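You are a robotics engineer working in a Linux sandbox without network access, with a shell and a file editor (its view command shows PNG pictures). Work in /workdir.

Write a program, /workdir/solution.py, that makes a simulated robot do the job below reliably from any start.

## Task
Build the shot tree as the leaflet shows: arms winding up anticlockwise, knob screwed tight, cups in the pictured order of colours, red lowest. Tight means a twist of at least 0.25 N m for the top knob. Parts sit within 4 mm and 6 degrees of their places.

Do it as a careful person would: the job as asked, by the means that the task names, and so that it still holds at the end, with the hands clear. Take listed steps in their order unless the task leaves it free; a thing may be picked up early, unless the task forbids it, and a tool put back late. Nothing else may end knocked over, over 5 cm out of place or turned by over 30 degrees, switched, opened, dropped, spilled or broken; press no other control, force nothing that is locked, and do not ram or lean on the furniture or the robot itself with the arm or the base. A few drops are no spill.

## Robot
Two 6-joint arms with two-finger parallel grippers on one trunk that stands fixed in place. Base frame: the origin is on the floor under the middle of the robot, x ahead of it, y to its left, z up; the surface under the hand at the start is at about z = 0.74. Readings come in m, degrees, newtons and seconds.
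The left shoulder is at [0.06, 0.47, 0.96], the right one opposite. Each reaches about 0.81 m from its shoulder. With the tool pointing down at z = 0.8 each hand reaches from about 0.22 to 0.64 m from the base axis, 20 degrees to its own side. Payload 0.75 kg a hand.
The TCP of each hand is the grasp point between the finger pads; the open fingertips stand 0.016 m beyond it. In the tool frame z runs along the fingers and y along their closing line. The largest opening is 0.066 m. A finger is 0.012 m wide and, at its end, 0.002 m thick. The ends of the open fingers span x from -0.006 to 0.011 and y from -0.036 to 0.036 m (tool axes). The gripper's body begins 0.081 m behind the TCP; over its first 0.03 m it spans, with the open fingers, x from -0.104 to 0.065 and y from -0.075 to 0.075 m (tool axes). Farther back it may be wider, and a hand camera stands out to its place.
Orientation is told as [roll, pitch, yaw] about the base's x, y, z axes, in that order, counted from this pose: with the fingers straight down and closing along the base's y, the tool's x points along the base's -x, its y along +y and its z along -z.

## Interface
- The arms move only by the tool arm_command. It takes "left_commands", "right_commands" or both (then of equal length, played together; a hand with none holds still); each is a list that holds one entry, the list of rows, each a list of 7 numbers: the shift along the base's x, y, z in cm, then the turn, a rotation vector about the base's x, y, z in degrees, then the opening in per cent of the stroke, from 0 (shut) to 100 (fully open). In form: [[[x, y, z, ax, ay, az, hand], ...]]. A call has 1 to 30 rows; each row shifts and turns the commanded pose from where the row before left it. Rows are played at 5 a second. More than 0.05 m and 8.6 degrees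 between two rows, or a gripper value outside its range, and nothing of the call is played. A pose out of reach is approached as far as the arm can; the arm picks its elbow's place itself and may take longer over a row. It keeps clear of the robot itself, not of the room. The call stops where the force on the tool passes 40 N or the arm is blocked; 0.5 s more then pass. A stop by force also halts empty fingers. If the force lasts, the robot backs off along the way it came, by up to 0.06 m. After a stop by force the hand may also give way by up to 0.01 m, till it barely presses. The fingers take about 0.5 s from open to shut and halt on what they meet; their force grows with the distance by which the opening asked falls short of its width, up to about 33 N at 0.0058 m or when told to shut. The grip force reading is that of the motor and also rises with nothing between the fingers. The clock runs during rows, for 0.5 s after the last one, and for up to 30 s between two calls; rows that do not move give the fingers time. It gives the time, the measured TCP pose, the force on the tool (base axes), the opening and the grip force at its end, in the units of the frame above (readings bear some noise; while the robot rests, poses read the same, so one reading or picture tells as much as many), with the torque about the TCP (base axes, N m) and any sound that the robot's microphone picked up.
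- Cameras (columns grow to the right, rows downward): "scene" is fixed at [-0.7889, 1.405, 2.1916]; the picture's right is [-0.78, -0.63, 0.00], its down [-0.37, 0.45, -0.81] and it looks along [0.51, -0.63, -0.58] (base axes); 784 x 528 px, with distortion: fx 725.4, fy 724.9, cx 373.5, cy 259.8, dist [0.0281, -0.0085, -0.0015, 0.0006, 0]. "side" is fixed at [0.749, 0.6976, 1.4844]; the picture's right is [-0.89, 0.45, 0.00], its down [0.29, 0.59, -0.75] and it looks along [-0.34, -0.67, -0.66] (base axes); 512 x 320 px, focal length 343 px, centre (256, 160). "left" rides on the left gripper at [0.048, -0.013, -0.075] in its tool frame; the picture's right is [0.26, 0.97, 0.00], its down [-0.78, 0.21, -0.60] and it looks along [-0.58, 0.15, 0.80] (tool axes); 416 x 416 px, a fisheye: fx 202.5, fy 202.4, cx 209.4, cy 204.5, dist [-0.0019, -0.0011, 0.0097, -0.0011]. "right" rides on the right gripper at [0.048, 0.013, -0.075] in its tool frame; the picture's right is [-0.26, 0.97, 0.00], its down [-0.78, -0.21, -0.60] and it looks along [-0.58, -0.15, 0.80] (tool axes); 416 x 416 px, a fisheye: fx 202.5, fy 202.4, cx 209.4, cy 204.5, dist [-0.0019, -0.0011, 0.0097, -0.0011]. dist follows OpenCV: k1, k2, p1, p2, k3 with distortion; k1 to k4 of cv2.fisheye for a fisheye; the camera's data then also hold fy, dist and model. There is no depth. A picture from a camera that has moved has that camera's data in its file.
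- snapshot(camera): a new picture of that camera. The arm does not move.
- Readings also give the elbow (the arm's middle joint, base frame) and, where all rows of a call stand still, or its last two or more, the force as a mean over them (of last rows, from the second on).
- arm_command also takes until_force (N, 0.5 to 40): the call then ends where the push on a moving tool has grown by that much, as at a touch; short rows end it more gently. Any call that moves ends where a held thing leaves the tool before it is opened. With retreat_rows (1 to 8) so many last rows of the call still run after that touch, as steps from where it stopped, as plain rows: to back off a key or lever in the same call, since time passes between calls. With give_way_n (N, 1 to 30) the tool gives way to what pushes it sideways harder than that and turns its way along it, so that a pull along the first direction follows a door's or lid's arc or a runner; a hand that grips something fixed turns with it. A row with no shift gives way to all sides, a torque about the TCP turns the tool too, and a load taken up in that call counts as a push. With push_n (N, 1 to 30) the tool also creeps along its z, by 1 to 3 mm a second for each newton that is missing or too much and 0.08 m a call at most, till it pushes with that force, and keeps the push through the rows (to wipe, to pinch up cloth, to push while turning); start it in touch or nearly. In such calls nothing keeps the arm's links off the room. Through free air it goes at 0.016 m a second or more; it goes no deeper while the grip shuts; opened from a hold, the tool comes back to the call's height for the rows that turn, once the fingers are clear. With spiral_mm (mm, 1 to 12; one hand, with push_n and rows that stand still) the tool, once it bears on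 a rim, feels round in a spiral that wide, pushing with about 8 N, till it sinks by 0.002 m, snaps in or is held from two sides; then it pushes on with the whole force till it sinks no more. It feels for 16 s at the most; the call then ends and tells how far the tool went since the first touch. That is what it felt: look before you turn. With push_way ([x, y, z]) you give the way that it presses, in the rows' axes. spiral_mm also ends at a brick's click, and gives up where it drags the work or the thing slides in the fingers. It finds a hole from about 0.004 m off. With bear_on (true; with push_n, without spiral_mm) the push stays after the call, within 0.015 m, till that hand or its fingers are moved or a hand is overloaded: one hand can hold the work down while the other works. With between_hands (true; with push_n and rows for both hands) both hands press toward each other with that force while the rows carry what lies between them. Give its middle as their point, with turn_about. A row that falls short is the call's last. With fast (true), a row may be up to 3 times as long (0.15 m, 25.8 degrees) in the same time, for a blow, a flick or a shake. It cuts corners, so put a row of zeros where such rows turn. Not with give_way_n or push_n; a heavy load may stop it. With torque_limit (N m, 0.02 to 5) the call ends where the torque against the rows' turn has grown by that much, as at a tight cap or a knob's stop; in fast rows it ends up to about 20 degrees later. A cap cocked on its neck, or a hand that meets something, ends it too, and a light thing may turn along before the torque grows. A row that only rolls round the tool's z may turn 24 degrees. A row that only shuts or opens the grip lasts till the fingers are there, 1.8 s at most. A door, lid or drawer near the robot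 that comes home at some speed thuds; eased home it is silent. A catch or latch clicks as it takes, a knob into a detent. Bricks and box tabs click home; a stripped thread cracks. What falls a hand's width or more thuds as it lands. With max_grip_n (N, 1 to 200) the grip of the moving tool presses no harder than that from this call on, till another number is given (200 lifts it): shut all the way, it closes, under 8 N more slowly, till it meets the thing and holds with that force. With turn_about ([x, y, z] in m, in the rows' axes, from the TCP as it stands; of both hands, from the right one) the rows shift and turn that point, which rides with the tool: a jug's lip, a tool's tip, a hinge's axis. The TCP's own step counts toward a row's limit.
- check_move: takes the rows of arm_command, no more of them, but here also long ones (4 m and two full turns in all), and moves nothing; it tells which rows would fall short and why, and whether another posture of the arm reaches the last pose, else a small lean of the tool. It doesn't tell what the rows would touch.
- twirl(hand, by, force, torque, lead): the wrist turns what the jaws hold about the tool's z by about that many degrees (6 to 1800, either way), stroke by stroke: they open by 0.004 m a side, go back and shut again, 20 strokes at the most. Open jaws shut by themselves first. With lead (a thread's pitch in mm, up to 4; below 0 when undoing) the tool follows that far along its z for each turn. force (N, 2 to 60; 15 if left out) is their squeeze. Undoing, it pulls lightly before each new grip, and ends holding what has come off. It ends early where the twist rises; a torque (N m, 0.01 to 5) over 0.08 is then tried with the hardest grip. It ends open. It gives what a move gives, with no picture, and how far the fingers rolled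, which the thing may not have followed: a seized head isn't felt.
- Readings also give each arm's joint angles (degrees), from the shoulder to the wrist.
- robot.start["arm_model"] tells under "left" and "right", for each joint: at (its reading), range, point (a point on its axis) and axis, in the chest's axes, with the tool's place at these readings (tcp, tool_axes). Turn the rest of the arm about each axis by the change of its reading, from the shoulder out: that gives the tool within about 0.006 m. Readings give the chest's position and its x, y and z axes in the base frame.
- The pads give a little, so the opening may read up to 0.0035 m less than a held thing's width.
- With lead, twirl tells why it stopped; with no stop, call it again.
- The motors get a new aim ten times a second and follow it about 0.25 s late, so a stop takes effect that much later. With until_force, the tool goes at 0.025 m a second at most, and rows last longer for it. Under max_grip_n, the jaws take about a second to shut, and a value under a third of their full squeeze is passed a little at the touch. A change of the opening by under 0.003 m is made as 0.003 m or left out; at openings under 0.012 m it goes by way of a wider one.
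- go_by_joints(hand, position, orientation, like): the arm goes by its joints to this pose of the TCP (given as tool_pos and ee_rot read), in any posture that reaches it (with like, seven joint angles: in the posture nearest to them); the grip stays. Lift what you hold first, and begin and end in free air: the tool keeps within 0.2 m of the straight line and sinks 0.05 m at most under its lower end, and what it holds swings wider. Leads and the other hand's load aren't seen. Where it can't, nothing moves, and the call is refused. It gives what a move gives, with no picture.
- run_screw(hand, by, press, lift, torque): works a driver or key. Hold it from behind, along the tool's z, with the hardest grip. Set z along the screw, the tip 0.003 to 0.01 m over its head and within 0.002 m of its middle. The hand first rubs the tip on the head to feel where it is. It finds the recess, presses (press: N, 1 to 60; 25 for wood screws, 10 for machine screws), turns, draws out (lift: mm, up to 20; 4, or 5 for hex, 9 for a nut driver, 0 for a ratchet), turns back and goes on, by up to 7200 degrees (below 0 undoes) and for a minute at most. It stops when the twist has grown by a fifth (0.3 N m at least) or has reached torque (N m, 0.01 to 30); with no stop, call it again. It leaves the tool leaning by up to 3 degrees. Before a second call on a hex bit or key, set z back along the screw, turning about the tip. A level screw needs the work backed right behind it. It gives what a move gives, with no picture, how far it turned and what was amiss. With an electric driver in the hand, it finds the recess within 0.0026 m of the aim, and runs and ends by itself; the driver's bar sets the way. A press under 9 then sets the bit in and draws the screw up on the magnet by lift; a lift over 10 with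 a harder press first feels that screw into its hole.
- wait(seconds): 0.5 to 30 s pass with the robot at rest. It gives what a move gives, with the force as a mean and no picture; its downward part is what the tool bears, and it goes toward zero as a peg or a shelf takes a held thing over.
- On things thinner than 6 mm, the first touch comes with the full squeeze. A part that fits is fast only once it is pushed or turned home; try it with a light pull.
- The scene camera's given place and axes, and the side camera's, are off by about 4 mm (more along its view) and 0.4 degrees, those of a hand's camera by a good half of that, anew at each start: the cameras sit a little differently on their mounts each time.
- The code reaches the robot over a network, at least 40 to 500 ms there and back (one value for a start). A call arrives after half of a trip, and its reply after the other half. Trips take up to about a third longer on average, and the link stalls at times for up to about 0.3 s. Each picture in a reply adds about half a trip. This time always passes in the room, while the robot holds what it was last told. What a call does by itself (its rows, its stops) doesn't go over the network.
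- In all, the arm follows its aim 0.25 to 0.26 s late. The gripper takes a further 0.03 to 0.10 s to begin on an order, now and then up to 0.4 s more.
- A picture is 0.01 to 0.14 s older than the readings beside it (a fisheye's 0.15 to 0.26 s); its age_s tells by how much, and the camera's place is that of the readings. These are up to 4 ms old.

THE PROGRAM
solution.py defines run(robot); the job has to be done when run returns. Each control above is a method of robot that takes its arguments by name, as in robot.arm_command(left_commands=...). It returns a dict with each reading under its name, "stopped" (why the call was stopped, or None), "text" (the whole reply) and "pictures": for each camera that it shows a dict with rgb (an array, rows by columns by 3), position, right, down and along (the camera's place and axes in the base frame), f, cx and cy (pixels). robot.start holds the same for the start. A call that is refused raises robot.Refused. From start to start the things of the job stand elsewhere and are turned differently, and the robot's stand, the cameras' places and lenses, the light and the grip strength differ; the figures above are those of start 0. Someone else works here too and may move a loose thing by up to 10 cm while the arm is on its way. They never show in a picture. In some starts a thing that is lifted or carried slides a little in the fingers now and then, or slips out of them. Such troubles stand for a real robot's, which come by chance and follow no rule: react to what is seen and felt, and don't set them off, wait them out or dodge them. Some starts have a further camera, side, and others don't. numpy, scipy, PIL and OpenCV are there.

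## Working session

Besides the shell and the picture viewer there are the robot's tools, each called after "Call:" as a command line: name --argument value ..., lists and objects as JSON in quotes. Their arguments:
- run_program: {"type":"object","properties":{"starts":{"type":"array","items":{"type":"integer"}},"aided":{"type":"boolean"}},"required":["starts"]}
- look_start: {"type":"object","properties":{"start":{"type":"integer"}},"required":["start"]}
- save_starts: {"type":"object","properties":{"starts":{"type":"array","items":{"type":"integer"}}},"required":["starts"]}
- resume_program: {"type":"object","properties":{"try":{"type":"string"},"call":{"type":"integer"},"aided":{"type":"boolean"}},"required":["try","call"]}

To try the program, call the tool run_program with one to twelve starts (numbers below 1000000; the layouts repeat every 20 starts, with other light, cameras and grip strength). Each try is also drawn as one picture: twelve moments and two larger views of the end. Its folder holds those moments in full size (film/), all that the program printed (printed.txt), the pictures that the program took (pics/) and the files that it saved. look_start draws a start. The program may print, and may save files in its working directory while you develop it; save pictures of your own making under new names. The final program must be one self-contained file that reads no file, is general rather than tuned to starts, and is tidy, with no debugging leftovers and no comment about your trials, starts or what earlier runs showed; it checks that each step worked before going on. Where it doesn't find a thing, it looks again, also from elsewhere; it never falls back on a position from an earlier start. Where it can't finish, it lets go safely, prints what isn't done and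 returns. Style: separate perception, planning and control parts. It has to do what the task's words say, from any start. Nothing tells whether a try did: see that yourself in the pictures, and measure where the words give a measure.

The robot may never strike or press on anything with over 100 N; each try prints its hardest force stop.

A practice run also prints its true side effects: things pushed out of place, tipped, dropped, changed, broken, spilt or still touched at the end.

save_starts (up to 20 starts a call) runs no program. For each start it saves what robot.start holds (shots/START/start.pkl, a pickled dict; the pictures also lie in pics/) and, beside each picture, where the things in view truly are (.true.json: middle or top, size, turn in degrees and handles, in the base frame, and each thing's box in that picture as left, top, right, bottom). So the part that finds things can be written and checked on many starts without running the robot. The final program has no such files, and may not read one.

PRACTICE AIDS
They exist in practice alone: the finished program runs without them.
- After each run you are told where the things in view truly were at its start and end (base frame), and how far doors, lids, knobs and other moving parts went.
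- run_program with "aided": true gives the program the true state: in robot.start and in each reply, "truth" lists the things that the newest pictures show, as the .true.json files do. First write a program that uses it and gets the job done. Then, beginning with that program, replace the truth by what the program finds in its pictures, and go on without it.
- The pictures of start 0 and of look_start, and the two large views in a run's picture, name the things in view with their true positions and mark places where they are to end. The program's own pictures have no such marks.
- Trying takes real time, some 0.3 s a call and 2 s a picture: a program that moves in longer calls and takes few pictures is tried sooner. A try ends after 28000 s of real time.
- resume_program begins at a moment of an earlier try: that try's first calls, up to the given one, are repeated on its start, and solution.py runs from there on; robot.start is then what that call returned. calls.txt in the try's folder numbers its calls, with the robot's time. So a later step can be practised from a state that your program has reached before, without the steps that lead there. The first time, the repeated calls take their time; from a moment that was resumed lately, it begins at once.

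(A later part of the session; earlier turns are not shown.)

Call:
run_program --starts '[101,102,103,105,109,111,115,117]'

```text
start 101: the program ran to its end; ended at 1317 s after 735 calls; force stops 0; side effects: none; picture: runs/027_start101/film.png
truly, at the start (base frame, m): tree arm middle [0.439, 0.368, 0.75], turned 107.0 degrees; red shot cup middle [0.437, -0.507, 0.768], turned -125.0 degrees; tree arm middle [0.415, -0.279, 0.75], turned 10.0 degrees; orange shot cup middle [0.632, 0.076, 0.768], turned -79.0 degrees; tree arm middle [0.48, 0.16, 0.75], turned -78.0 degrees; yellow shot cup middle [0.611, -0.382, 0.768], turned -159.0 degrees; tree arm middle [0.45, -0.169, 0.75], turned 162.0 degrees; green shot cup middle [0.372, 0.216, 0.768], turned -75.0 degrees; tree arm middle [0.633, -0.045, 0.75], turned -84.0 degrees; teal shot cup middle [0.347, -0.383, 0.768], turned -156.0 degrees; tree arm middle [0.537, -0.405, 0.75], turned -85.0 degrees; blue shot cup middle [0.322, 0.413, 0.768], turned -159.0 degrees; tree arm middle [0.3, 0.001, 0.75], turned -129.0 degrees; purple shot cup middle [0.293, -0.265, 0.768], turned -11.0 degrees; tree arm middle [0.608, -0.209, 0.75], turned -45.0 degrees; pink shot cup middle [0.631, 0.267, 0.768], turned -102.0 degrees
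truly, at the end (base frame, m): tree arm middle [0.506, -0.007, 0.91], turned -20.0 degrees; red shot cup middle [0.437, -0.507, 0.768], turned -125.0 degrees; tree arm middle [0.441, -0.038, 0.868], turned -109.0 degrees; orange shot cup middle [0.632, 0.076, 0.768], turned -79.0 degrees; tree arm middle [0.473, 0.059, 0.784], turned 72.0 degrees; yellow shot cup middle [0.611, -0.382, 0.768], turned -159.0 degrees; tree arm middle [0.408, 0.027, 0.826], turned 161.0 degrees; green shot cup middle [0.372, 0.216, 0.768], turned -75.0 degrees; tree arm middle [0.503, 0.033, 0.931], turned 26.0 degrees; teal shot cup middle [0.347, -0.383, 0.768], turned -156.0 degrees; tree arm middle [0.48, -0.036, 0.889], turned -64.0 degrees; blue shot cup middle [0.322, 0.413, 0.768], turned -159.0 degrees; tree arm middle [0.434, 0.056, 0.805], turned 117.0 degrees; purple shot cup middle [0.293, -0.265, 0.768], turned -11.0 degrees; tree arm middle [0.411, -0.013, 0.847], turned -154.0 degrees; pink shot cup middle [0.631, 0.267, 0.768], turned -102.0 degrees
Setback: the right arm was stopped: stopped in row 22 (right hand): the arm was blocked; the commanded pose is now the measured one
Setback: the knob's thread does not take
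Setback: the right arm was stopped: stopped in row 5 (right hand): the held thing left the tool; the commanded pose is now the measured one
Setback: the knob is not where it was
Setback: no way to take the knob to its place
Setback: no way to take the knob to its place
Setback: no way to take the knob to its place
Setback: no way to take the knob to its place
Setback: no way to take the knob to its place
Setback: no way to take the knob to its place
Not done: knob on the stud, knob tight, red cup in its dish, orange cup in its dish, yellow cup in its dish, green cup in its dish, teal cup in its dish, blue cup in its dish, purple cup in its dish, pink cup in its dish
calls 736 real 1685 cpu 43

start 102: the program ran to its end; ended at 974 s after 643 calls; force stops 0; side effects: none; picture: runs/027_start102/film.png
truly, at the start (base frame, m): tree arm middle [0.324, 0.214, 0.75], turned 90.0 degrees; red shot cup middle [0.546, -0.305, 0.768], turned -178.0 degrees; tree arm middle [0.284, -0.173, 0.75], turned -92.0 degrees; orange shot cup middle [0.378, 0.448, 0.768], turned -2.0 degrees; tree arm middle [0.404, 0.248, 0.75], turned 86.0 degrees; yellow shot cup middle [0.477, -0.422, 0.768], turned 109.0 degrees; tree arm middle [0.424, -0.211, 0.75], turned -56.0 degrees; green shot cup middle [0.33, 0.379, 0.768], turned -73.0 degrees; tree arm middle [0.502, 0.181, 0.75], turned 91.0 degrees; teal shot cup middle [0.634, -0.236, 0.768], turned -47.0 degrees; tree arm middle [0.639, 0.039, 0.75], turned -164.0 degrees; blue shot cup middle [0.495, 0.456, 0.768], turned -133.0 degrees; tree arm middle [0.749, 0.325, 0.75], turned -23.0 degrees; purple shot cup middle [0.373, -0.448, 0.768], turned 105.0 degrees; tree arm middle [0.674, 0.178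, 0.75], turned 29.0 degrees; pink shot cup middle [0.576, 0.288, 0.768], turned -122.0 degrees
truly, at the end (base frame, m): tree arm middle [0.324, 0.214, 0.75], turned 90.0 degrees; red shot cup middle [0.546, -0.305, 0.768], turned -178.0 degrees; tree arm middle [0.339, -0.103, 0.75], turned 119.0 degrees; orange shot cup middle [0.378, 0.448, 0.768], turned -2.0 degrees; tree arm middle [0.409, 0.137, 0.75], turned -150.0 degrees; yellow shot cup middle [0.477, -0.422, 0.768], turned 109.0 degrees; tree arm middle [0.548, -0.143, 0.75], turned -136.0 degrees; green shot cup middle [0.33, 0.379, 0.768], turned -73.0 degrees; tree arm middle [0.502, 0.181, 0.75], turned 91.0 degrees; teal shot cup middle [0.634, -0.236, 0.768], turned -47.0 degrees; tree arm middle [0.486, 0.381, 0.75], turned 30.0 degrees; blue shot cup middle [0.495, 0.456, 0.768], turned -133.0 degrees; tree arm middle [0.749, 0.325, 0.75], turned -23.0 degrees; purple shot cup middle [0.373, -0.448, 0.768], turned 105.0 degrees; tree arm middle [0.674, 0.178, 0.75], turned 29.0 degrees; pink shot cup middle [0.576, 0.288, 0.768], turned -122.0 degrees
Setback: the ring does not go on the post
Setback: the ring does not go on the post
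Setback: the ring does not go on the post
Setback: the ring does not go on the post
Setback: the ring does not go on the post
Setback: the ring does not go on the post
Setback: the ring does not go on the post
Setback: the ring does not go on the post
Not done: arm 1 on the post, arm 2 on the post, arm 3 on the post, arm 4 on the post, arm 5 on the post, arm 6 on the post, arm 7 on the post, arm 8 on the post, knob on the stud, knob tight, red cup in its dish, orange cup in its dish, yellow cup in its dish, green cup in its dish, teal cup in its dish, blue cup in its dish, purple cup in its dish, pink cup in its dish
calls 644 real 1082 cpu 46

start 103: the program ran to its end; ended at 3116 s after 2041 calls; force stops 0; side effects: none; picture: runs/027_start103/film.png
truly, at the start (base frame, m): tree arm middle [0.531, 0.466, 0.75], turned -10.0 degrees; red shot cup middle [0.326, -0.337, 0.768], turned 44.0 degrees; tree arm middle [0.301, -0.17, 0.75], turned 100.0 degrees; orange shot cup middle [0.353, 0.327, 0.768], turned -166.0 degrees; tree arm middle [0.497, 0.187, 0.75], turned 180.0 degrees; yellow shot cup middle [0.64, -0.306, 0.768], turned 135.0 degrees; tree arm middle [0.392, -0.221, 0.75], turned -90.0 degrees; green shot cup middle [0.514, 0.272, 0.768], turned -33.0 degrees; tree arm middle [0.624, 0.049, 0.75], turned 98.0 degrees; teal shot cup middle [0.562, -0.331, 0.768], turned 158.0 degrees; tree arm middle [0.502, -0.203, 0.75], turned -79.0 degrees; blue shot cup middle [0.715, 0.393, 0.768], turned 38.0 degrees; tree arm middle [0.68, 0.196, 0.75], turned 35.0 degrees; purple shot cup middle [0.459, -0.498, 0.768], turned -66.0 degrees; tree arm middle [0.607, -0.173, 0.75], turned 99.0 degrees; pink shot cup middle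 [0.311, 0.435, 0.768], turned -18.0 degrees
truly, at the end (base frame, m): tree arm middle [0.514, -0.02, 0.91], turned -39.0 degrees; red shot cup middle [0.532, 0.09, 0.806], turned 144.0 degrees; tree arm middle [0.432, 0.041, 0.826], turned 145.0 degrees; orange shot cup middle [0.459, 0.109, 0.827], turned -5.0 degrees; tree arm middle [0.443, -0.03, 0.868], turned -127.0 degrees; yellow shot cup middle [0.394, 0.069, 0.848], turned 115.0 degrees; tree arm middle [0.504, 0.053, 0.784], turned 54.0 degrees; green shot cup middle [0.377, -0.004, 0.869], turned -114.0 degrees; tree arm middle [0.525, 0.017, 0.931], turned 6.0 degrees; teal shot cup middle [0.416, -0.067, 0.89], turned 122.0 degrees; tree arm middle [0.423, 0.004, 0.847], turned -172.0 degrees; blue shot cup middle [0.487, -0.086, 0.911], turned -13.0 degrees; tree arm middle [0.48, -0.039, 0.889], turned -83.0 degrees; purple shot cup middle [0.55, -0.051, 0.932], turned -90.0 degrees; tree arm middle [0.466, 0.063, 0.805], turned 98.0 degrees; pink shot cup middle [0.572, 0.021, 0.953], turned -132.0 degrees
Setback: the knob is not down and tight
Setback: the right arm was stopped: stopped in row 4 (right hand): the held thing left the tool; the commanded pose is now the measured one
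Setback: the knob is not where it was
Setback: the left arm was stopped: stopped in row 4 (left hand): the held thing left the tool; the commanded pose is now the measured one
The shot tree is built.
calls 2042 real 4912 cpu 77

start 105: the program ran to its end; ended at 1508 s after 822 calls; force stops 0; side effects: none; picture: runs/027_start105/film.png
truly, at the start (base frame, m): tree arm middle [0.307, -0.034, 0.75], turned -117.0 degrees; red shot cup middle [0.313, -0.499, 0.768], turned 66.0 degrees; tree arm middle [0.465, -0.276, 0.75], turned -68.0 degrees; orange shot cup middle [0.289, 0.235, 0.768], turned -87.0 degrees; tree arm middle [0.516, 0.229, 0.75], turned -7.0 degrees; yellow shot cup middle [0.507, -0.422, 0.768], turned -35.0 degrees; tree arm middle [0.356, -0.301, 0.75], turned -79.0 degrees; green shot cup middle [0.531, 0.118, 0.768], turned -58.0 degrees; tree arm middle [0.664, 0.17, 0.75], turned -103.0 degrees; teal shot cup middle [0.498, -0.516, 0.768], turned -97.0 degrees; tree arm middle [0.623, -0.003, 0.75], turned 82.0 degrees; blue shot cup middle [0.474, 0.306, 0.768], turned 16.0 degrees; tree arm middle [0.541, 0.439, 0.75], turned -164.0 degrees; purple shot cup middle [0.396, -0.505, 0.768], turned -132.0 degrees; tree arm middle [0.568, -0.279, 0.75], turned -91.0 degrees; pink shot cup middle [0.299, 0.092, 0.768], turned 165.0 degrees
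truly, at the end (base frame, m): tree arm middle [0.429, -0.096, 0.805], turned -135.0 degrees; red shot cup middle [0.367, -0.06, 0.806], turned 5.0 degrees; tree arm middle [0.414, -0.06, 0.784], turned 180.0 degrees; orange shot cup middle [0.397, -0.13, 0.827], turned 150.0 degrees; tree arm middle [0.502, -0.024, 0.889], turned 44.0 degrees; yellow shot cup middle [0.466, -0.158, 0.848], turned -79.0 degrees; tree arm middle [0.501, -0.097, 0.847], turned -45.0 degrees; green shot cup middle [0.533, -0.13, 0.869], turned 121.0 degrees; tree arm middle [0.466, -0.009, 0.91], turned 89.0 degrees; teal shot cup middle [0.564, -0.06, 0.89], turned -70.0 degrees; tree arm middle [0.429, -0.023, 0.931], turned 134.0 degrees; blue shot cup middle [0.536, 0.008, 0.911], turned -60.0 degrees; tree arm middle [0.517, -0.06, 0.868], turned 0.0 degrees; purple shot cup middle [0.467, 0.037, 0.932], turned -134.0 degrees; tree arm middle [0.465, -0.111, 0.826], turned -90.0 degrees; pink shot cup middle [0.398, 0.01, 0.953], turned -165.0 degrees
The shot tree is built.
calls 823 real 1708 cpu 49

start 109: the program ran to its end; ended at 1327 s after 671 calls; force stops 0; side effects: none; picture: runs/027_start109/film.png
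truly, at the start (base frame, m): tree arm middle [0.26, -0.119, 0.75], turned -114.0 degrees; red shot cup middle [0.392, -0.548, 0.768], turned -44.0 degrees; tree arm middle [0.272, -0.334, 0.75], turned -96.0 degrees; orange shot cup middle [0.501, 0.292, 0.768], turned -30.0 degrees; tree arm middle [0.316, 0.112, 0.75], turned 145.0 degrees; yellow shot cup middle [0.604, -0.429, 0.768], turned 47.0 degrees; tree arm middle [0.356, -0.231, 0.75], turned -93.0 degrees; green shot cup middle [0.311, 0.246, 0.768], turned -142.0 degrees; tree arm middle [0.428, 0.382, 0.75], turned -168.0 degrees; teal shot cup middle [0.499, -0.419, 0.768], turned -177.0 degrees; tree arm middle [0.547, -0.211, 0.75], turned 103.0 degrees; blue shot cup middle [0.555, 0.182, 0.768], turned 88.0 degrees; tree arm middle [0.662, 0.109, 0.75], turned -106.0 degrees; purple shot cup middle [0.43, -0.198, 0.768], turned -81.0 degrees; tree arm middle [0.612, -0.036, 0.75], turned -169.0 degrees; pink shot cup middle [0.296, 0.385, 0.768], turned -91.0 degrees
truly, at the end (base frame, m): tree arm middle [0.379, -0.024, 0.805], turned 135.0 degrees; red shot cup middle [0.414, 0.038, 0.806], turned -86.0 degrees; tree arm middle [0.379, -0.096, 0.847], turned -135.0 degrees; orange shot cup middle [0.346, 0.009, 0.827], turned -165.0 degrees; tree arm middle [0.466, -0.061, 0.91], turned -1.0 degrees; yellow shot cup middle [0.317, -0.061, 0.848], turned -43.0 degrees; tree arm middle [0.415, -0.009, 0.784], turned 90.0 degrees; green shot cup middle [0.346, -0.13, 0.869], turned 158.0 degrees; tree arm middle [0.451, -0.097, 0.889], turned -46.0 degrees; teal shot cup middle [0.415, -0.157, 0.89], turned 123.0 degrees; tree arm middle [0.364, -0.06, 0.826], turned 180.0 degrees;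 blue shot cup middle [0.484, -0.131, 0.911], turned 118.0 degrees; tree arm middle [0.452, -0.024, 0.931], turned 44.0 degrees; purple shot cup middle [0.514, -0.062, 0.932], turned -155.0 degrees; tree arm middle [0.415, -0.112, 0.868], turned -90.0 degrees; pink shot cup middle [0.486, 0.008, 0.953], turned 131.0 degrees
Setback: the arm slipped out of the left hand
The shot tree is built.
calls 672 real 1549 cpu 45

start 111: the program ran to its end; ended at 1437 s after 639 calls; force stops 0; side effects: none; picture: runs/027_start111/film.png
truly, at the start (base frame, m): tree arm middle [0.323, 0.012, 0.75], turned -91.0 degrees; red shot cup middle [0.652, -0.467, 0.768], turned 75.0 degrees; tree arm middle [0.328, -0.334, 0.75], turned -93.0 degrees; orange shot cup middle [0.386, 0.232, 0.768], turned 69.0 degrees; tree arm middle [0.362, -0.158, 0.75], turned 58.0 degrees; yellow shot cup middle [0.467, -0.527, 0.768], turned -163.0 degrees; tree arm middle [0.426, -0.328, 0.75], turned -92.0 degrees; green shot cup middle [0.528, 0.093, 0.768], turned 138.0 degrees; tree arm middle [0.671, -0.087, 0.75], turned -79.0 degrees; teal shot cup middle [0.583, -0.513, 0.768], turned 176.0 degrees; tree arm middle [0.527, -0.302, 0.75], turned 85.0 degrees; blue shot cup middle [0.393, 0.158, 0.768], turned -153.0 degrees; tree arm middle [0.655, 0.239, 0.75], turned -27.0 degrees; purple shot cup middle [0.375, -0.457, 0.768], turned 104.0 degrees; tree arm middle [0.62, -0.339, 0.75], turned -96.0 degrees; pink shot cup middle [0.479, 0.286, 0.768], turned 1.0 degrees
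truly, at the end (base frame, m): tree arm middle [0.515, -0.161, 0.847], turned -90.0 degrees; red shot cup middle [0.446, -0.039, 0.806], turned 14.0 degrees; tree arm middle [0.566, -0.111, 0.889], turned -1.0 degrees; orange shot cup middle [0.417, -0.111, 0.827], turned -66.0 degrees; tree arm middle [0.479, -0.073, 0.784], turned 135.0 degrees; yellow shot cup middle [0.447, -0.179, 0.848], turned 122.0 degrees; tree arm middle [0.479, -0.146, 0.826], turned -135.0 degrees; green shot cup middle [0.516, -0.207, 0.869], turned 152.0 degrees; tree arm middle [0.515, -0.058, 0.931], turned 89.0 degrees; teal shot cup middle [0.585, -0.181, 0.89], turned -152.0 degrees; tree arm middle [0.464, -0.109, 0.805], turned 179.0 degrees; blue shot cup middle [0.614, -0.111, 0.911], turned -123.0 degrees; tree arm middle [0.552, -0.074, 0.91], turned 44.0 degrees; purple shot cup middle [0.586, -0.041, 0.932], turned 72.0 degrees; tree arm middle [0.551, -0.146, 0.868], turned -45.0 degrees; pink shot cup middle [0.517, -0.012, 0.953], turned -90.0 degrees
The shot tree is built.
calls 640 real 1641 cpu 41

start 115: the program ran to its end; ended at 3864 s after 2647 calls; force stops 0; side effects: none; picture: runs/027_start115/film.png
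truly, at the start (base frame, m): tree arm middle [0.316, 0.094, 0.75], turned -109.0 degrees; red shot cup middle [0.474, -0.398, 0.768], turned -171.0 degrees; tree arm middle [0.325, -0.19, 0.75], turned -97.0 degrees; orange shot cup middle [0.42, 0.41, 0.768], turned 86.0 degrees; tree arm middle [0.402, 0.201, 0.75], turned 87.0 degrees; yellow shot cup middle [0.573, -0.15, 0.768], turned 47.0 degrees; tree arm middle [0.412, -0.192, 0.75], turned -92.0 degrees; green shot cup middle [0.538, 0.322, 0.768], turned -154.0 degrees; tree arm middle [0.495, 0.168, 0.75], turned 79.0 degrees; teal shot cup middle [0.35, -0.441, 0.768], turned 44.0 degrees; tree arm middle [0.484, -0.236, 0.75], turned -90.0 degrees; blue shot cup middle [0.455, 0.316, 0.768], turned 163.0 degrees; tree arm middle [0.664, 0.273, 0.75], turned 100.0 degrees; purple shot cup middle [0.285, -0.367, 0.768], turned 78.0 degrees; tree arm middle [0.581, -0.335, 0.75], turned -68.0 degrees; pink shot cup middle [0.626, 0.062, 0.768], turned 59.0 degrees
truly, at the end (base frame, m): tree arm middle [0.492, -0.022, 0.847], turned -121.0 degrees; red shot cup middle [0.474, -0.398, 0.768], turned -171.0 degrees; tree arm middle [0.475, 0.048, 0.805], turned 149.0 degrees; orange shot cup middle [0.42, 0.41, 0.768], turned 86.0 degrees; tree arm middle [0.562, -0.006, 0.889], turned -33.0 degrees; yellow shot cup middle [0.573, -0.15, 0.768], turned 47.0 degrees; tree arm middle [0.506, 0.072, 0.784], turned 104.0 degrees; green shot cup middle [0.538, 0.322, 0.768], turned -154.0 degrees; tree arm middle [0.569, 0.032, 0.91], turned 12.0 degrees; teal shot cup middle [0.35, -0.441, 0.768], turned 44.0 degrees; tree arm middle [0.469, 0.01, 0.826], turned -166.0 degrees; blue shot cup middle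 [0.455, 0.316, 0.768], turned 163.0 degrees; tree arm middle [0.548, 0.064, 0.931], turned 55.0 degrees; purple shot cup middle [0.285, -0.367, 0.768], turned 78.0 degrees; tree arm middle [0.531, -0.028, 0.868], turned -77.0 degrees; pink shot cup middle [0.626, 0.062, 0.768], turned 59.0 degrees
 thing left the tool; the commanded pose is now the measured one
Setback: the knob is not where it was
Setback: the left arm was stopped: stopped in row 5 (left hand): the held thing left the tool; the commanded pose is now the measured one
Setback: the right arm was stopped: stopped in row 1 (right hand): the held thing left the tool; the commanded pose is now the measured one
Setback: the right arm was stopped: stopped in row 5 (right hand): the held thing left the tool; the commanded pose is now the measured one
Setback: the left arm was stopped: stopped in row 5 (left hand): the held thing left the tool; the commanded pose is now the measured one
Setback: the knob is not where it was
Not done: knob tight, red cup in its dish, orange cup in its dish, yellow cup in its dish, green cup in its dish, teal cup in its dish, blue cup in its dish, purple cup in its dish, pink cup in its dish
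calls 2648 real 6120 cpu 90

start 117: the program ran to its end; ended at 1454 s after 774 calls; force stops 0; side effects: none; picture: runs/027_start117/film.png
truly, at the start (base frame, m): tree arm middle [0.305, 0.285, 0.75], turned -85.0 degrees; red shot cup middle [0.539, -0.325, 0.768], turned 71.0 degrees; tree arm middle [0.292, -0.219, 0.75], turned -84.0 degrees; orange shot cup middle [0.393, 0.364, 0.768], turned -179.0 degrees; tree arm middle [0.659, 0.075, 0.75], turned 20.0 degrees; yellow shot cup middle [0.287, -0.343, 0.768], turned 159.0 degrees; tree arm middle [0.421, -0.254, 0.75], turned -63.0 degrees; green shot cup middle [0.529, 0.42, 0.768], turned 132.0 degrees; tree arm middle [0.668, 0.251, 0.75], turned 91.0 degrees; teal shot cup middle [0.561, -0.413, 0.768], turned 106.0 degrees; tree arm middle [0.313, -0.033, 0.75], turned 60.0 degrees; blue shot cup middle [0.407, 0.163, 0.768], turned 104.0 degrees; tree arm middle [0.508, 0.222, 0.75], turned 112.0 degrees; purple shot cup middle [0.411, -0.388, 0.768], turned -138.0 degrees; tree arm middle [0.63, -0.162, 0.75], turned -101.0 degrees; pink shot cup middle [0.645, 0.398, 0.768], turned -107.0 degrees
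truly, at the end (base frame, m): tree arm middle [0.466, -0.061, 0.868], turned -92.0 degrees; red shot cup middle [0.473, 0.089, 0.806], turned 159.0 degrees; tree arm middle [0.43, -0.044, 0.847], turned -137.0 degrees; orange shot cup middle [0.402, 0.064, 0.827], turned 13.0 degrees; tree arm middle [0.519, -0.012, 0.91], turned -3.0 degrees; yellow shot cup middle [0.369, -0.006, 0.848], turned 54.0 degrees; tree arm middle [0.417, -0.007, 0.826], turned 178.0 degrees; green shot cup middle [0.397, -0.076, 0.869], turned 38.0 degrees; tree arm middle [0.506, 0.026, 0.931], turned 42.0 degrees; teal shot cup middle [0.464, -0.107, 0.89], turned 74.0 degrees; tree arm middle [0.471, 0.042, 0.784], turned 87.0 degrees; blue shot cup middle [0.534, -0.081, 0.911], turned -97.0 degrees; tree arm middle [0.433, 0.029, 0.805], turned 132.0 degrees; purple shot cup middle [0.565, -0.014, 0.932], turned -142.0 degrees; tree arm middle [0.503, -0.048, 0.889], turned -48.0 degrees; pink shot cup middle [0.541, 0.056, 0.953], turned 179.0 degrees
Setback: the knob's thread does not take
The shot tree is built.
calls 775 real 1665 cpu 53
```

```bash
cd /workdir; grep -E "^c[0-9]" runs/027_start101/out.txt | cut -c1-170 | awk '/knob on the stud/{f=1} f' | head -70
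```

```text
c255 ===== knob on the stud
c255 reach knob right tilt 24 below az 120 cost 0.2
c277 knob on? 0.212 [ -0.48   0.26 214.14]
c297 knob on? 0.2112 [  0.26  -0.42 216.72]
c313 knob on? 0.211 [  0.19  -0.05 215.08]
c323 knob on? 0.2105 [  0.36   0.12 212.87]
c325 TROUBLE the knob's thread does not take
c327 put down knob right [ 0.35 -0.1   0.  ]
c336 ===== knob on the stud
c336 reach knob left tilt 32 below az 105 cost 0.7
c364 knob on? 0.2096 [  1.18   0.52 209.75]
c368 ===== knob tight
c368 arc 100.0 [np.float64(0.3), np.float64(0.5), np.float64(0.8), np.float64(0.9)]
c368 reach knob right tilt 36 below az 15 cost 0.9
c375 stroke None [ 3.7  4.7 -0.6] [-0.11  0.06 -0.04] 0.0362
c380 knob at 208.6715 tree [472.28 -11.34] 89.5928
c382 stroke None [ 2.1  1.7 -0.1] [ 0.03 -0.16  0.13] 0.0358
c391 knob at 208.3241 tree [471.83 -11.33] 89.5138
c393 stroke None [3.3 2.6 0.3] [ 0.   -0.22  0.04] 0.0352
c396 knob at 207.987 tree [471.97 -11.36] 89.5041
c398 stroke None [4.7 7.5 1.3] [-0.1   0.   -0.05] 0.0362
c403 knob at 207.7132 tree [471.88 -11.48] 89.4853
c405 stroke None [2.8 5.6 5.3] [-0.13  0.08 -0.08] 0.036
c408 knob at 207.4063 tree [471.98 -11.45] 89.4832
c410 stroke None [-0.7 -1.5 -0.4] [ 0.17 -0.14  0.1 ] 0.0352
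c413 knob at 207.0563 tree [471.98 -11.5 ] 89.4857
c415 stroke None [3.  4.7 0.8] [-0.09  0.   -0.03] 0.036
c420 knob at 206.6745 tree [471.94 -11.54] 89.5171
c422 stroke None [ 0.8 -1.6 -0.5] [ 0.1  -0.14  0.08] 0.036
c427 knob at 206.3495 tree [471.88 -11.65] 89.5086
c429 stroke None [ 1.4  0.8 -0.4] [ 0.18 -0.07  0.12] 0.0352
c432 knob at 206.0141 tree [471.91 -11.6 ] 89.5014
c434 stroke None [ 0.9 -1.4  0.3] [ 0.14 -0.14  0.06] 0.036
c437 knob at 205.7359 tree [471.96 -11.65] 89.5318
c439 stroke None [1.8 0.4 1.1] [ 0.11 -0.22  0.11] 0.0362
c442 knob at 205.3508 tree [471.86 -11.58] 89.54
c444 stroke None [ 1.6 -0.5 -2.1] [ 0.24 -0.18  0.08] 0.0352
c447 knob at 205.0606 tree [471.79 -11.6 ] 89.5369
c449 stroke None [ 2.8  2.  -0.4] [ 0.09 -0.16  0.13] 0.0358
c452 knob at 204.7362 tree [471.83 -11.8 ] 89.5344
c454 stroke None [ 1.1  2.  -0.2] [-0.1  -0.07 -0.03] 0.0362
c457 knob at 204.3681 tree [471.86 -11.75] 89.5462
c459 stroke None [-0.4  0.4  0.7] [ 0.05  0.   -0.01] 0.0352
c464 knob at 204.2904 tree [471.82 -11.69] 89.5256
c466 stroke None [ 0.3 -2.4 -0.6] [ 0.15 -0.17  0.04] 0.0358
c475 knob at 203.9753 tree [471.7  -11.42] 89.428
c477 stroke None [1.4 2.4 3.3] [ 0.   -0.03 -0.11] 0.0362
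c482 knob at 203.5357 tree [471.8  -11.41] 89.3754
c484 stroke None [0.1 0.8 2.1] [-0.08  0.05 -0.1 ] 0.0352
c489 knob at 203.0413 tree [471.79 -11.37] 89.3479
c491 stroke None [1.1 0.1 0. ] [0.19 0.   0.06] 0.0355
c494 knob at 202.6307 tree [471.86 -11.49] 89.3382
c496 stroke None [0.8 4.6 5.5] [-0.14  0.13 -0.1 ] 0.0362
c501 knob at 202.0037 tree [472.26 -11.45] 89.4054
c503 stroke None [-0.9 -3.1  0.3] [ 0.24 -0.13  0.19] 0.0357
c506 knob at 201.7732 tree [472.37 -11.65] 89.4128
c508 stroke stopped in row 3 (right hand): the torque grew by the amount asked; the commanded pose is now the measured one [-4.6 -2.2  0.5] [ 0.2  -0.22 -0.26] 0.0352
c517 knob at 201.775 tree [472.68 -11.25] 89.6686
c535 twists [0.14 0.19 0.18 0.44 0.39 0.31 0.1  0.22 0.   0.05 0.34 0.15 0.13 0.08 0.25 0.11 0.14] 106.0
c542 knob at 201.6197 tree [472.66 -11.29] 89.5564
c561 twists [0.38 0.04 0.18 0.09 0.29 0.15 0.26 0.16 0.   0.33 0.31 0.25 0.28 0.21 0.11 0.16 0.1  0.23] 104.0
c566 knob at 201.4234 tree [472.81 -11.42] 89.4507
c584 twists [0.23 0.34 0.35 0.31 0.13 0.21 0.12 0.15 0.15 0.21 0.02 0.1  0.32 0.14 0.16 0.17 0.18] 101.0
c587 knob at 201.4343 tree [472.66 -11.51] 89.3276
c602 twists [0.06 0.38 0.05 0.16 0.06 0.45 0.13 0.09 0.17 0.12 0.18 0.18 0.15 0.24] 102.0
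c605 knob at 201.4279 tree [472.55 -11.59] 89.1959
c621 twists [ 0.02  0.11  0.13 -0.17  0.1   0.1   0.09 -0.13  0.2   0.21  0.25  0.23  0.04 -0.12  0.17] 100.0
c628 knob at 201.6324 tree [472.67 -11.58] 89.2749
c630 stroke stopped in row 5 (right hand): the torque grew by the amount asked; the commanded pose is now the measured one [-2.9 -0.3  0.4] [ 0.09 -0.12 -0.34] 0.0352
c639 knob at 201.6885 tree [472.81 -11.37] 89.5617
```

```bash
cd /workdir; grep -E "^c[0-9]|yaw|rough" runs/027_start102/out.txt | cut -c1-150 | head -32
```

```text
   rough 58 [1.   2.26 4.22]
yaw [0 0 0 0 0 0 0 0 0 0 0 0 0 0 0 0 0 0 0 0 0 0 0]
c38 tree [476.15  -7.05] -112.5314
c38 ===== arm 1 on the post
c38 reach arm left tilt 33 below az 120 dish cost 2.1
c44 put down arm left [0.45 0.36 0.  ]
c54 reach knob left tilt 15 below az 0 cost 0.0
c60 put down knob left [0.32 0.11 0.  ]
c69 reach arm right tilt 30 top az 180 cost 0.5
c76 thread 0
c91 threaded? 0 [ -0.06   0.35 196.56  -0.71  -7.6   -0.2 ]
c100 threaded? 1 [ -0.39   0.25 197.15   0.04   0.47  -0.31]
c107 threaded? 2 [ -1.7   -0.01 200.29   0.35   0.77   0.09]
c114 threaded? 3 [ -0.16   0.04 196.86  -0.12   0.43  -0.04]
c119 threaded? 4 [  0.06   0.04 196.63   0.13   0.46   0.21]
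c128 threaded? 5 [ -1.15   0.07 196.36   0.25   0.04  -0.07]
c130 TROUBLE the ring does not go on the post
c132 put down arm right [ 0.6 -0.1  0. ]
c141 ===== arm 1 on the post
c141 reach arm right tilt 30 top az 135 cost 0.5
c151 thread 0
c158 threaded? 0 [ -1.51   0.93 196.16   0.14   0.67   0.06]
c169 threaded? 1 [ -0.72   0.16 196.02   0.16   0.62  -0.17]
c176 threaded? 2 [ -0.68   0.04 196.08   0.09   0.74   0.1 ]
c185 threaded? 3 [ -0.53   0.12 196.12   0.05   0.56  -0.08]
c190 threaded? 4 [ -0.61   0.15 196.16   0.35   0.6    0.07]
c197 threaded? 5 [ -0.79   0.26 196.18   0.3    0.73   0.11]
c199 TROUBLE the ring does not go on the post
c201 put down arm right [ 0.6 -0.1  0. ]
c210 ===== arm 1 on the post
c210 reach arm left tilt 30 top az 45 cost 0.5
c220 thread 0
```

```bash
cd /workdir; for s in 101 103 105 109 111 115 117; do echo "== $s"; grep -E "^c[0-9]" runs/027_start$s/out.txt | awk '/===== knob tight/{f=1} /===== red/{f=0} f' | grep -E "reach|twists|TROUBLE|=====|stopped" | cut -c1-130 | head -9; done
```

```text
== 101
c368 ===== knob tight
c368 reach knob right tilt 36 below az 15 cost 0.9
c508 stroke stopped in row 3 (right hand): the torque grew by the amount asked; the commanded pose is now the measured one [-4.6 -
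c535 twists [0.14 0.19 0.18 0.44 0.39 0.31 0.1  0.22 0.   0.05 0.34 0.15 0.13 0.08 0.25 0.11 0.14] 106.0
c561 twists [0.38 0.04 0.18 0.09 0.29 0.15 0.26 0.16 0.   0.33 0.31 0.25 0.28 0.21 0.11 0.16 0.1  0.23] 104.0
c584 twists [0.23 0.34 0.35 0.31 0.13 0.21 0.12 0.15 0.15 0.21 0.02 0.1  0.32 0.14 0.16 0.17 0.18] 101.0
c602 twists [0.06 0.38 0.05 0.16 0.06 0.45 0.13 0.09 0.17 0.12 0.18 0.18 0.15 0.24] 102.0
c621 twists [ 0.02  0.11  0.13 -0.17  0.1   0.1   0.09 -0.13  0.2   0.21  0.25  0.23  0.04 -0.12  0.17] 100.0
c630 stroke stopped in row 5 (right hand): the torque grew by the amount asked; the commanded pose is now the measured one [-2.9 -
== 103
c366 ===== knob tight
c366 reach knob left tilt 36 below az -90 cost 0.9
c511 stroke stopped in row 10 (left hand): the torque grew by the amount asked; the commanded pose is now the measured one [-0.1  
c537 twists [-0.09  0.27  0.21  0.07  0.15  0.13  0.12  0.04 -0.08  0.2   0.27  0.15  0.24  0.18 -0.16  0.09] 103.0
c544 stroke stopped in row 4 (left hand): the torque grew by the amount asked; the commanded pose is now the measured one [-0.6  4
c570 twists [ 0.34  0.05  0.07  0.19 -0.19  0.18  0.22  0.1  -0.03  0.39  0.37  0.08  0.25  0.   -0.05  0.33] 103.0
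c575 stroke stopped in row 6 (left hand): the torque grew by the amount asked; the commanded pose is now the measured one [-1.1  5
c602 twists [0.34 0.36 0.25 0.07 0.09 0.16 0.2  0.27 0.14 0.1  0.05 0.1  0.22 0.12 0.14 0.08 0.42] 106.0
c625 twists [ 0.16  0.36  0.31  0.12  0.12  0.05  0.12  0.01 -0.07  0.22  0.16  0.09  0.15  0.04  0.3 ] 105.0
== 105
c422 ===== knob tight
c422 reach knob right tilt 20 below az -75 cost 0.1
c437 stroke stopped in row 5 (right hand): the torque grew by the amount asked; the commanded pose is now the measured one [-0.7 -
c458 twists [ 0.01  0.    0.1  -0.04  0.01  0.08  0.06  0.06  0.09 -0.03  0.08 -0.06  0.06] 104.0
c484 stroke stopped in row 3 (right hand): the torque grew by the amount asked; the commanded pose is now the measured one [-1.7 -
c505 twists [-0.04  0.11 -0.05  0.04  0.04 -0.03  0.05  0.02  0.07 -0.02  0.   -0.02  0.04] 104.0
c581 stroke stopped in row 3 (right hand): the torque grew by the amount asked; the commanded pose is now the measured one [-0.5  
c604 twists [-0.04 -0.04  0.05 -0.12 -0.05 -0.01  0.03  0.02  0.07  0.01  0.    0.04  0.  ] 104.0
c632 stroke stopped in row 8 (right hand): the torque grew by the amount asked; the commanded pose is now the measured one [-3.2 -
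== 109
c325 ===== knob tight
c325 reach knob right tilt 16 below az 30 cost 0.1
c459 stroke stopped in row 3 (right hand): the torque grew by the amount asked; the commanded pose is now the measured one [-2.9 -
c483 twists [0.1  0.17 0.04 0.18 0.16 0.18 0.23 0.34 0.25 0.32 0.32 0.4  0.45 0.5 ] 77.0
== 111
c309 ===== knob tight
c309 reach knob right tilt 24 below az -45 cost 0.2
c434 stroke stopped in row 16 (right hand): the torque grew by the amount asked; the commanded pose is now the measured one [0.9 0
c445 twists [ 0.23 -0.09  0.36  0.53  0.58] 25.0
== 115
c369 ===== knob tight
c369 reach knob right tilt 36 below az -75 cost 0.8
c528 stroke stopped in row 7 (right hand): the torque grew by the amount asked; the commanded pose is now the measured one [-3.5 -
c557 twists [0.03 0.08 0.24 0.03 0.26 0.3  0.34 0.12 0.41 0.19 0.23 0.09 0.15 0.21 0.2  0.24 0.33 0.1  0.17] 102.0
c585 twists [ 0.04 -0.12  0.04  0.35  0.28  0.2   0.    0.12  0.39  0.32  0.36  0.2   0.15  0.05  0.28  0.24  0.31  0.28  0.15  0.
c606 twists [ 0.13  0.03  0.15  0.04  0.26 -0.03 -0.17  0.26  0.19  0.14  0.05  0.26  0.32  0.36  0.3   0.19  0.07] 106.0
c626 twists [ 0.36  0.22  0.1   0.12  0.09  0.04  0.11 -0.07  0.13  0.17  0.13  0.    0.14 -0.02] 102.0
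c631 stroke stopped in row 2 (right hand): the torque grew by the amount asked; the commanded pose is now the measured one [-4.6 -
c657 twists [ 0.3   0.34  0.14 -0.09  0.12  0.28  0.24  0.19  0.03  0.14  0.19  0.2   0.05  0.16  0.13  0.03] 103.0
== 117
c382 ===== knob tight
c382 reach knob right tilt 36 below az 15 cost 0.9
c533 stroke stopped in row 7 (right hand): the torque grew by the amount asked; the commanded pose is now the measured one [-3.7 -
c548 twists [0.29 0.15 0.12 0.58 0.49] 30.0
```

```bash
cd /workdir; grep -E "^c[0-9]" runs/027_start101/out.txt | cut -c1-150 | awk '/^c639/{f=1} f' | head -30; grep -E "^c[0-9]" runs/027_start115/out.txt | awk '/===== knob tight/{f=1} f' | grep -E "knob at|TROUB|=====" | awk 'NR%4==0 || /TROUB|=====/' | cut -c1-110 | head -50
```

```text
c639 knob at 201.6885 tree [472.81 -11.37] 89.5617
c660 twists [ 0.12  0.3   0.33  0.3   0.23  0.22 -0.02 -0.03  0.39  0.33  0.25  0.28  0.14 -0.12  0.21  0.25  0.25  0.14 -0.1   0.26] 100.0
c669 knob at 201.7549 tree [472.77 -11.41] 89.7209
c687 twists [-0.18  0.11  0.31  0.23  0.2  -0.05  0.09  0.08  0.04 -0.04  0.36  0.25  0.33  0.09  0.09  0.08  0.2 ] 106.0
c690 knob at 201.5206 tree [472.7 -11.6] 89.6676
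c706 TROUBLE the right arm was stopped: stopped in row 5 (right hand): the held thing left the tool; the commanded pose is now the measured one
c708 ===== knob tight
c708 arc 100.0 [np.float64(1.4), np.float64(1.7), np.float64(2.0), np.float64(2.0)]
c708 reach knob right tilt 36 below az 0 cost 2.0
c710 TROUBLE the knob is not where it was
c711 search knob
c733 ===== knob on the stud
c733 relay inf inf
c733 TROUBLE no way to take the knob to its place
c733 ===== knob on the stud
c733 relay inf inf
c733 TROUBLE no way to take the knob to its place
c733 ===== knob on the stud
c733 relay inf inf
c733 TROUBLE no way to take the knob to its place
c733 ===== knob on the stud
c733 relay inf inf
c733 TROUBLE no way to take the knob to its place
c733 ===== knob on the stud
c733 relay inf inf
c733 TROUBLE no way to take the knob to its place
c733 ===== knob on the stud
c733 relay inf inf
c733 TROUBLE no way to take the knob to its place
c369 ===== knob tight
c400 knob at 208.2267 tree [468.7  -10.99] 179.2704
c428 knob at 206.9719 tree [468.84 -11.01] 179.3756
c452 knob at 205.3892 tree [468.81 -11.01] 179.5421
c480 knob at 204.5154 tree [469.06 -10.86] 179.5682
c512 knob at 202.8882 tree [468.94 -11.29] 179.5634
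c564 knob at 201.7236 tree [469.1  -10.77] 179.3042
c640 knob at 201.7404 tree [469.28 -10.78] 178.962
c726 knob at 201.8301 tree [468.8  -11.59] 178.5802
c752 TROUBLE the knob is not down and tight
c753 ===== knob tight
c769 knob at 201.8994 tree [468.58 -12.07] 177.4321
c835 knob at 201.9005 tree [468.32 -12.08] 176.5975
c919 knob at 201.8994 tree [470.01 -11.28] 174.4915
c1000 knob at 201.8583 tree [470.15 -10.98] 174.264
c1064 knob at 201.9003 tree [470.26 -11.08] 174.3757
c1149 knob at 201.8939 tree [470.33 -11.06] 174.5157
c1244 knob at 201.9246 tree [470.21 -11.14] 174.702
c1322 TROUBLE the left arm was stopped: stopped in row 4 (left hand): the held thing left the tool; the comman
c1324 ===== knob tight
c1327 TROUBLE the knob is not where it was
c1354 ===== knob tight
c1369 knob at 201.2994 tree [489.31  -6.89] 158.967
c1411 knob at 201.4541 tree [489.04  -7.  ] 158.57
c1492 knob at 201.6023 tree [492.78  -5.79] 155.1331
c1587 knob at 201.7363 tree [495.05  -5.08] 151.7346
c1629 TROUBLE the left arm was stopped: stopped in row 5 (left hand): the held thing left the tool; the comman
c1631 ===== knob tight
c1647 knob at 202.6173 tree [496.35  -4.85] 151.3743
c1721 knob at 201.7793 tree [506.33  -4.51] 147.5349
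c1779 knob at 202.436 tree [508.15  -4.22] 147.6567
c1830 knob at 202.4593 tree [508.09  -3.96] 146.892
c1882 knob at 202.7011 tree [508.69  -3.31] 147.2574
c1945 knob at 202.6134 tree [508.57  -3.92] 147.8823
c2026 knob at 203.053 tree [507.58   0.88] 143.9129
c2083 knob at 203.2088 tree [507.31   1.19] 144.859
c2139 knob at 203.242 tree [507.34   1.33] 145.356
c2205 knob at 202.9875 tree [507.64   0.41] 144.2171
c2236 TROUBLE the right arm was stopped: stopped in row 1 (right hand): the held thing left the tool; the comm
c2238 ===== knob tight
c2318 knob at 202.7758 tree [503.68  10.6 ] 138.9345
c2382 knob at 202.8299 tree [503.23  13.49] 135.7924
c2391 TROUBLE the right arm was stopped: stopped in row 5 (right hand): the held thing left the tool; the comm
c2393 ===== knob tight
c2435 knob at 202.4275 tree [503.79  15.29] 134.2899
c2496 knob at 202.3349 tree [503.8   15.32] 132.5984
c2549 knob at 202.3302 tree [503.97  15.34] 131.8039
c2617 knob at 202.4457 tree [503.71  15.35] 130.2376
c2641 TROUBLE the left arm was stopped: stopped in row 5 (left hand): the held thing left the tool; the comman
c2643 ===== knob tight
```

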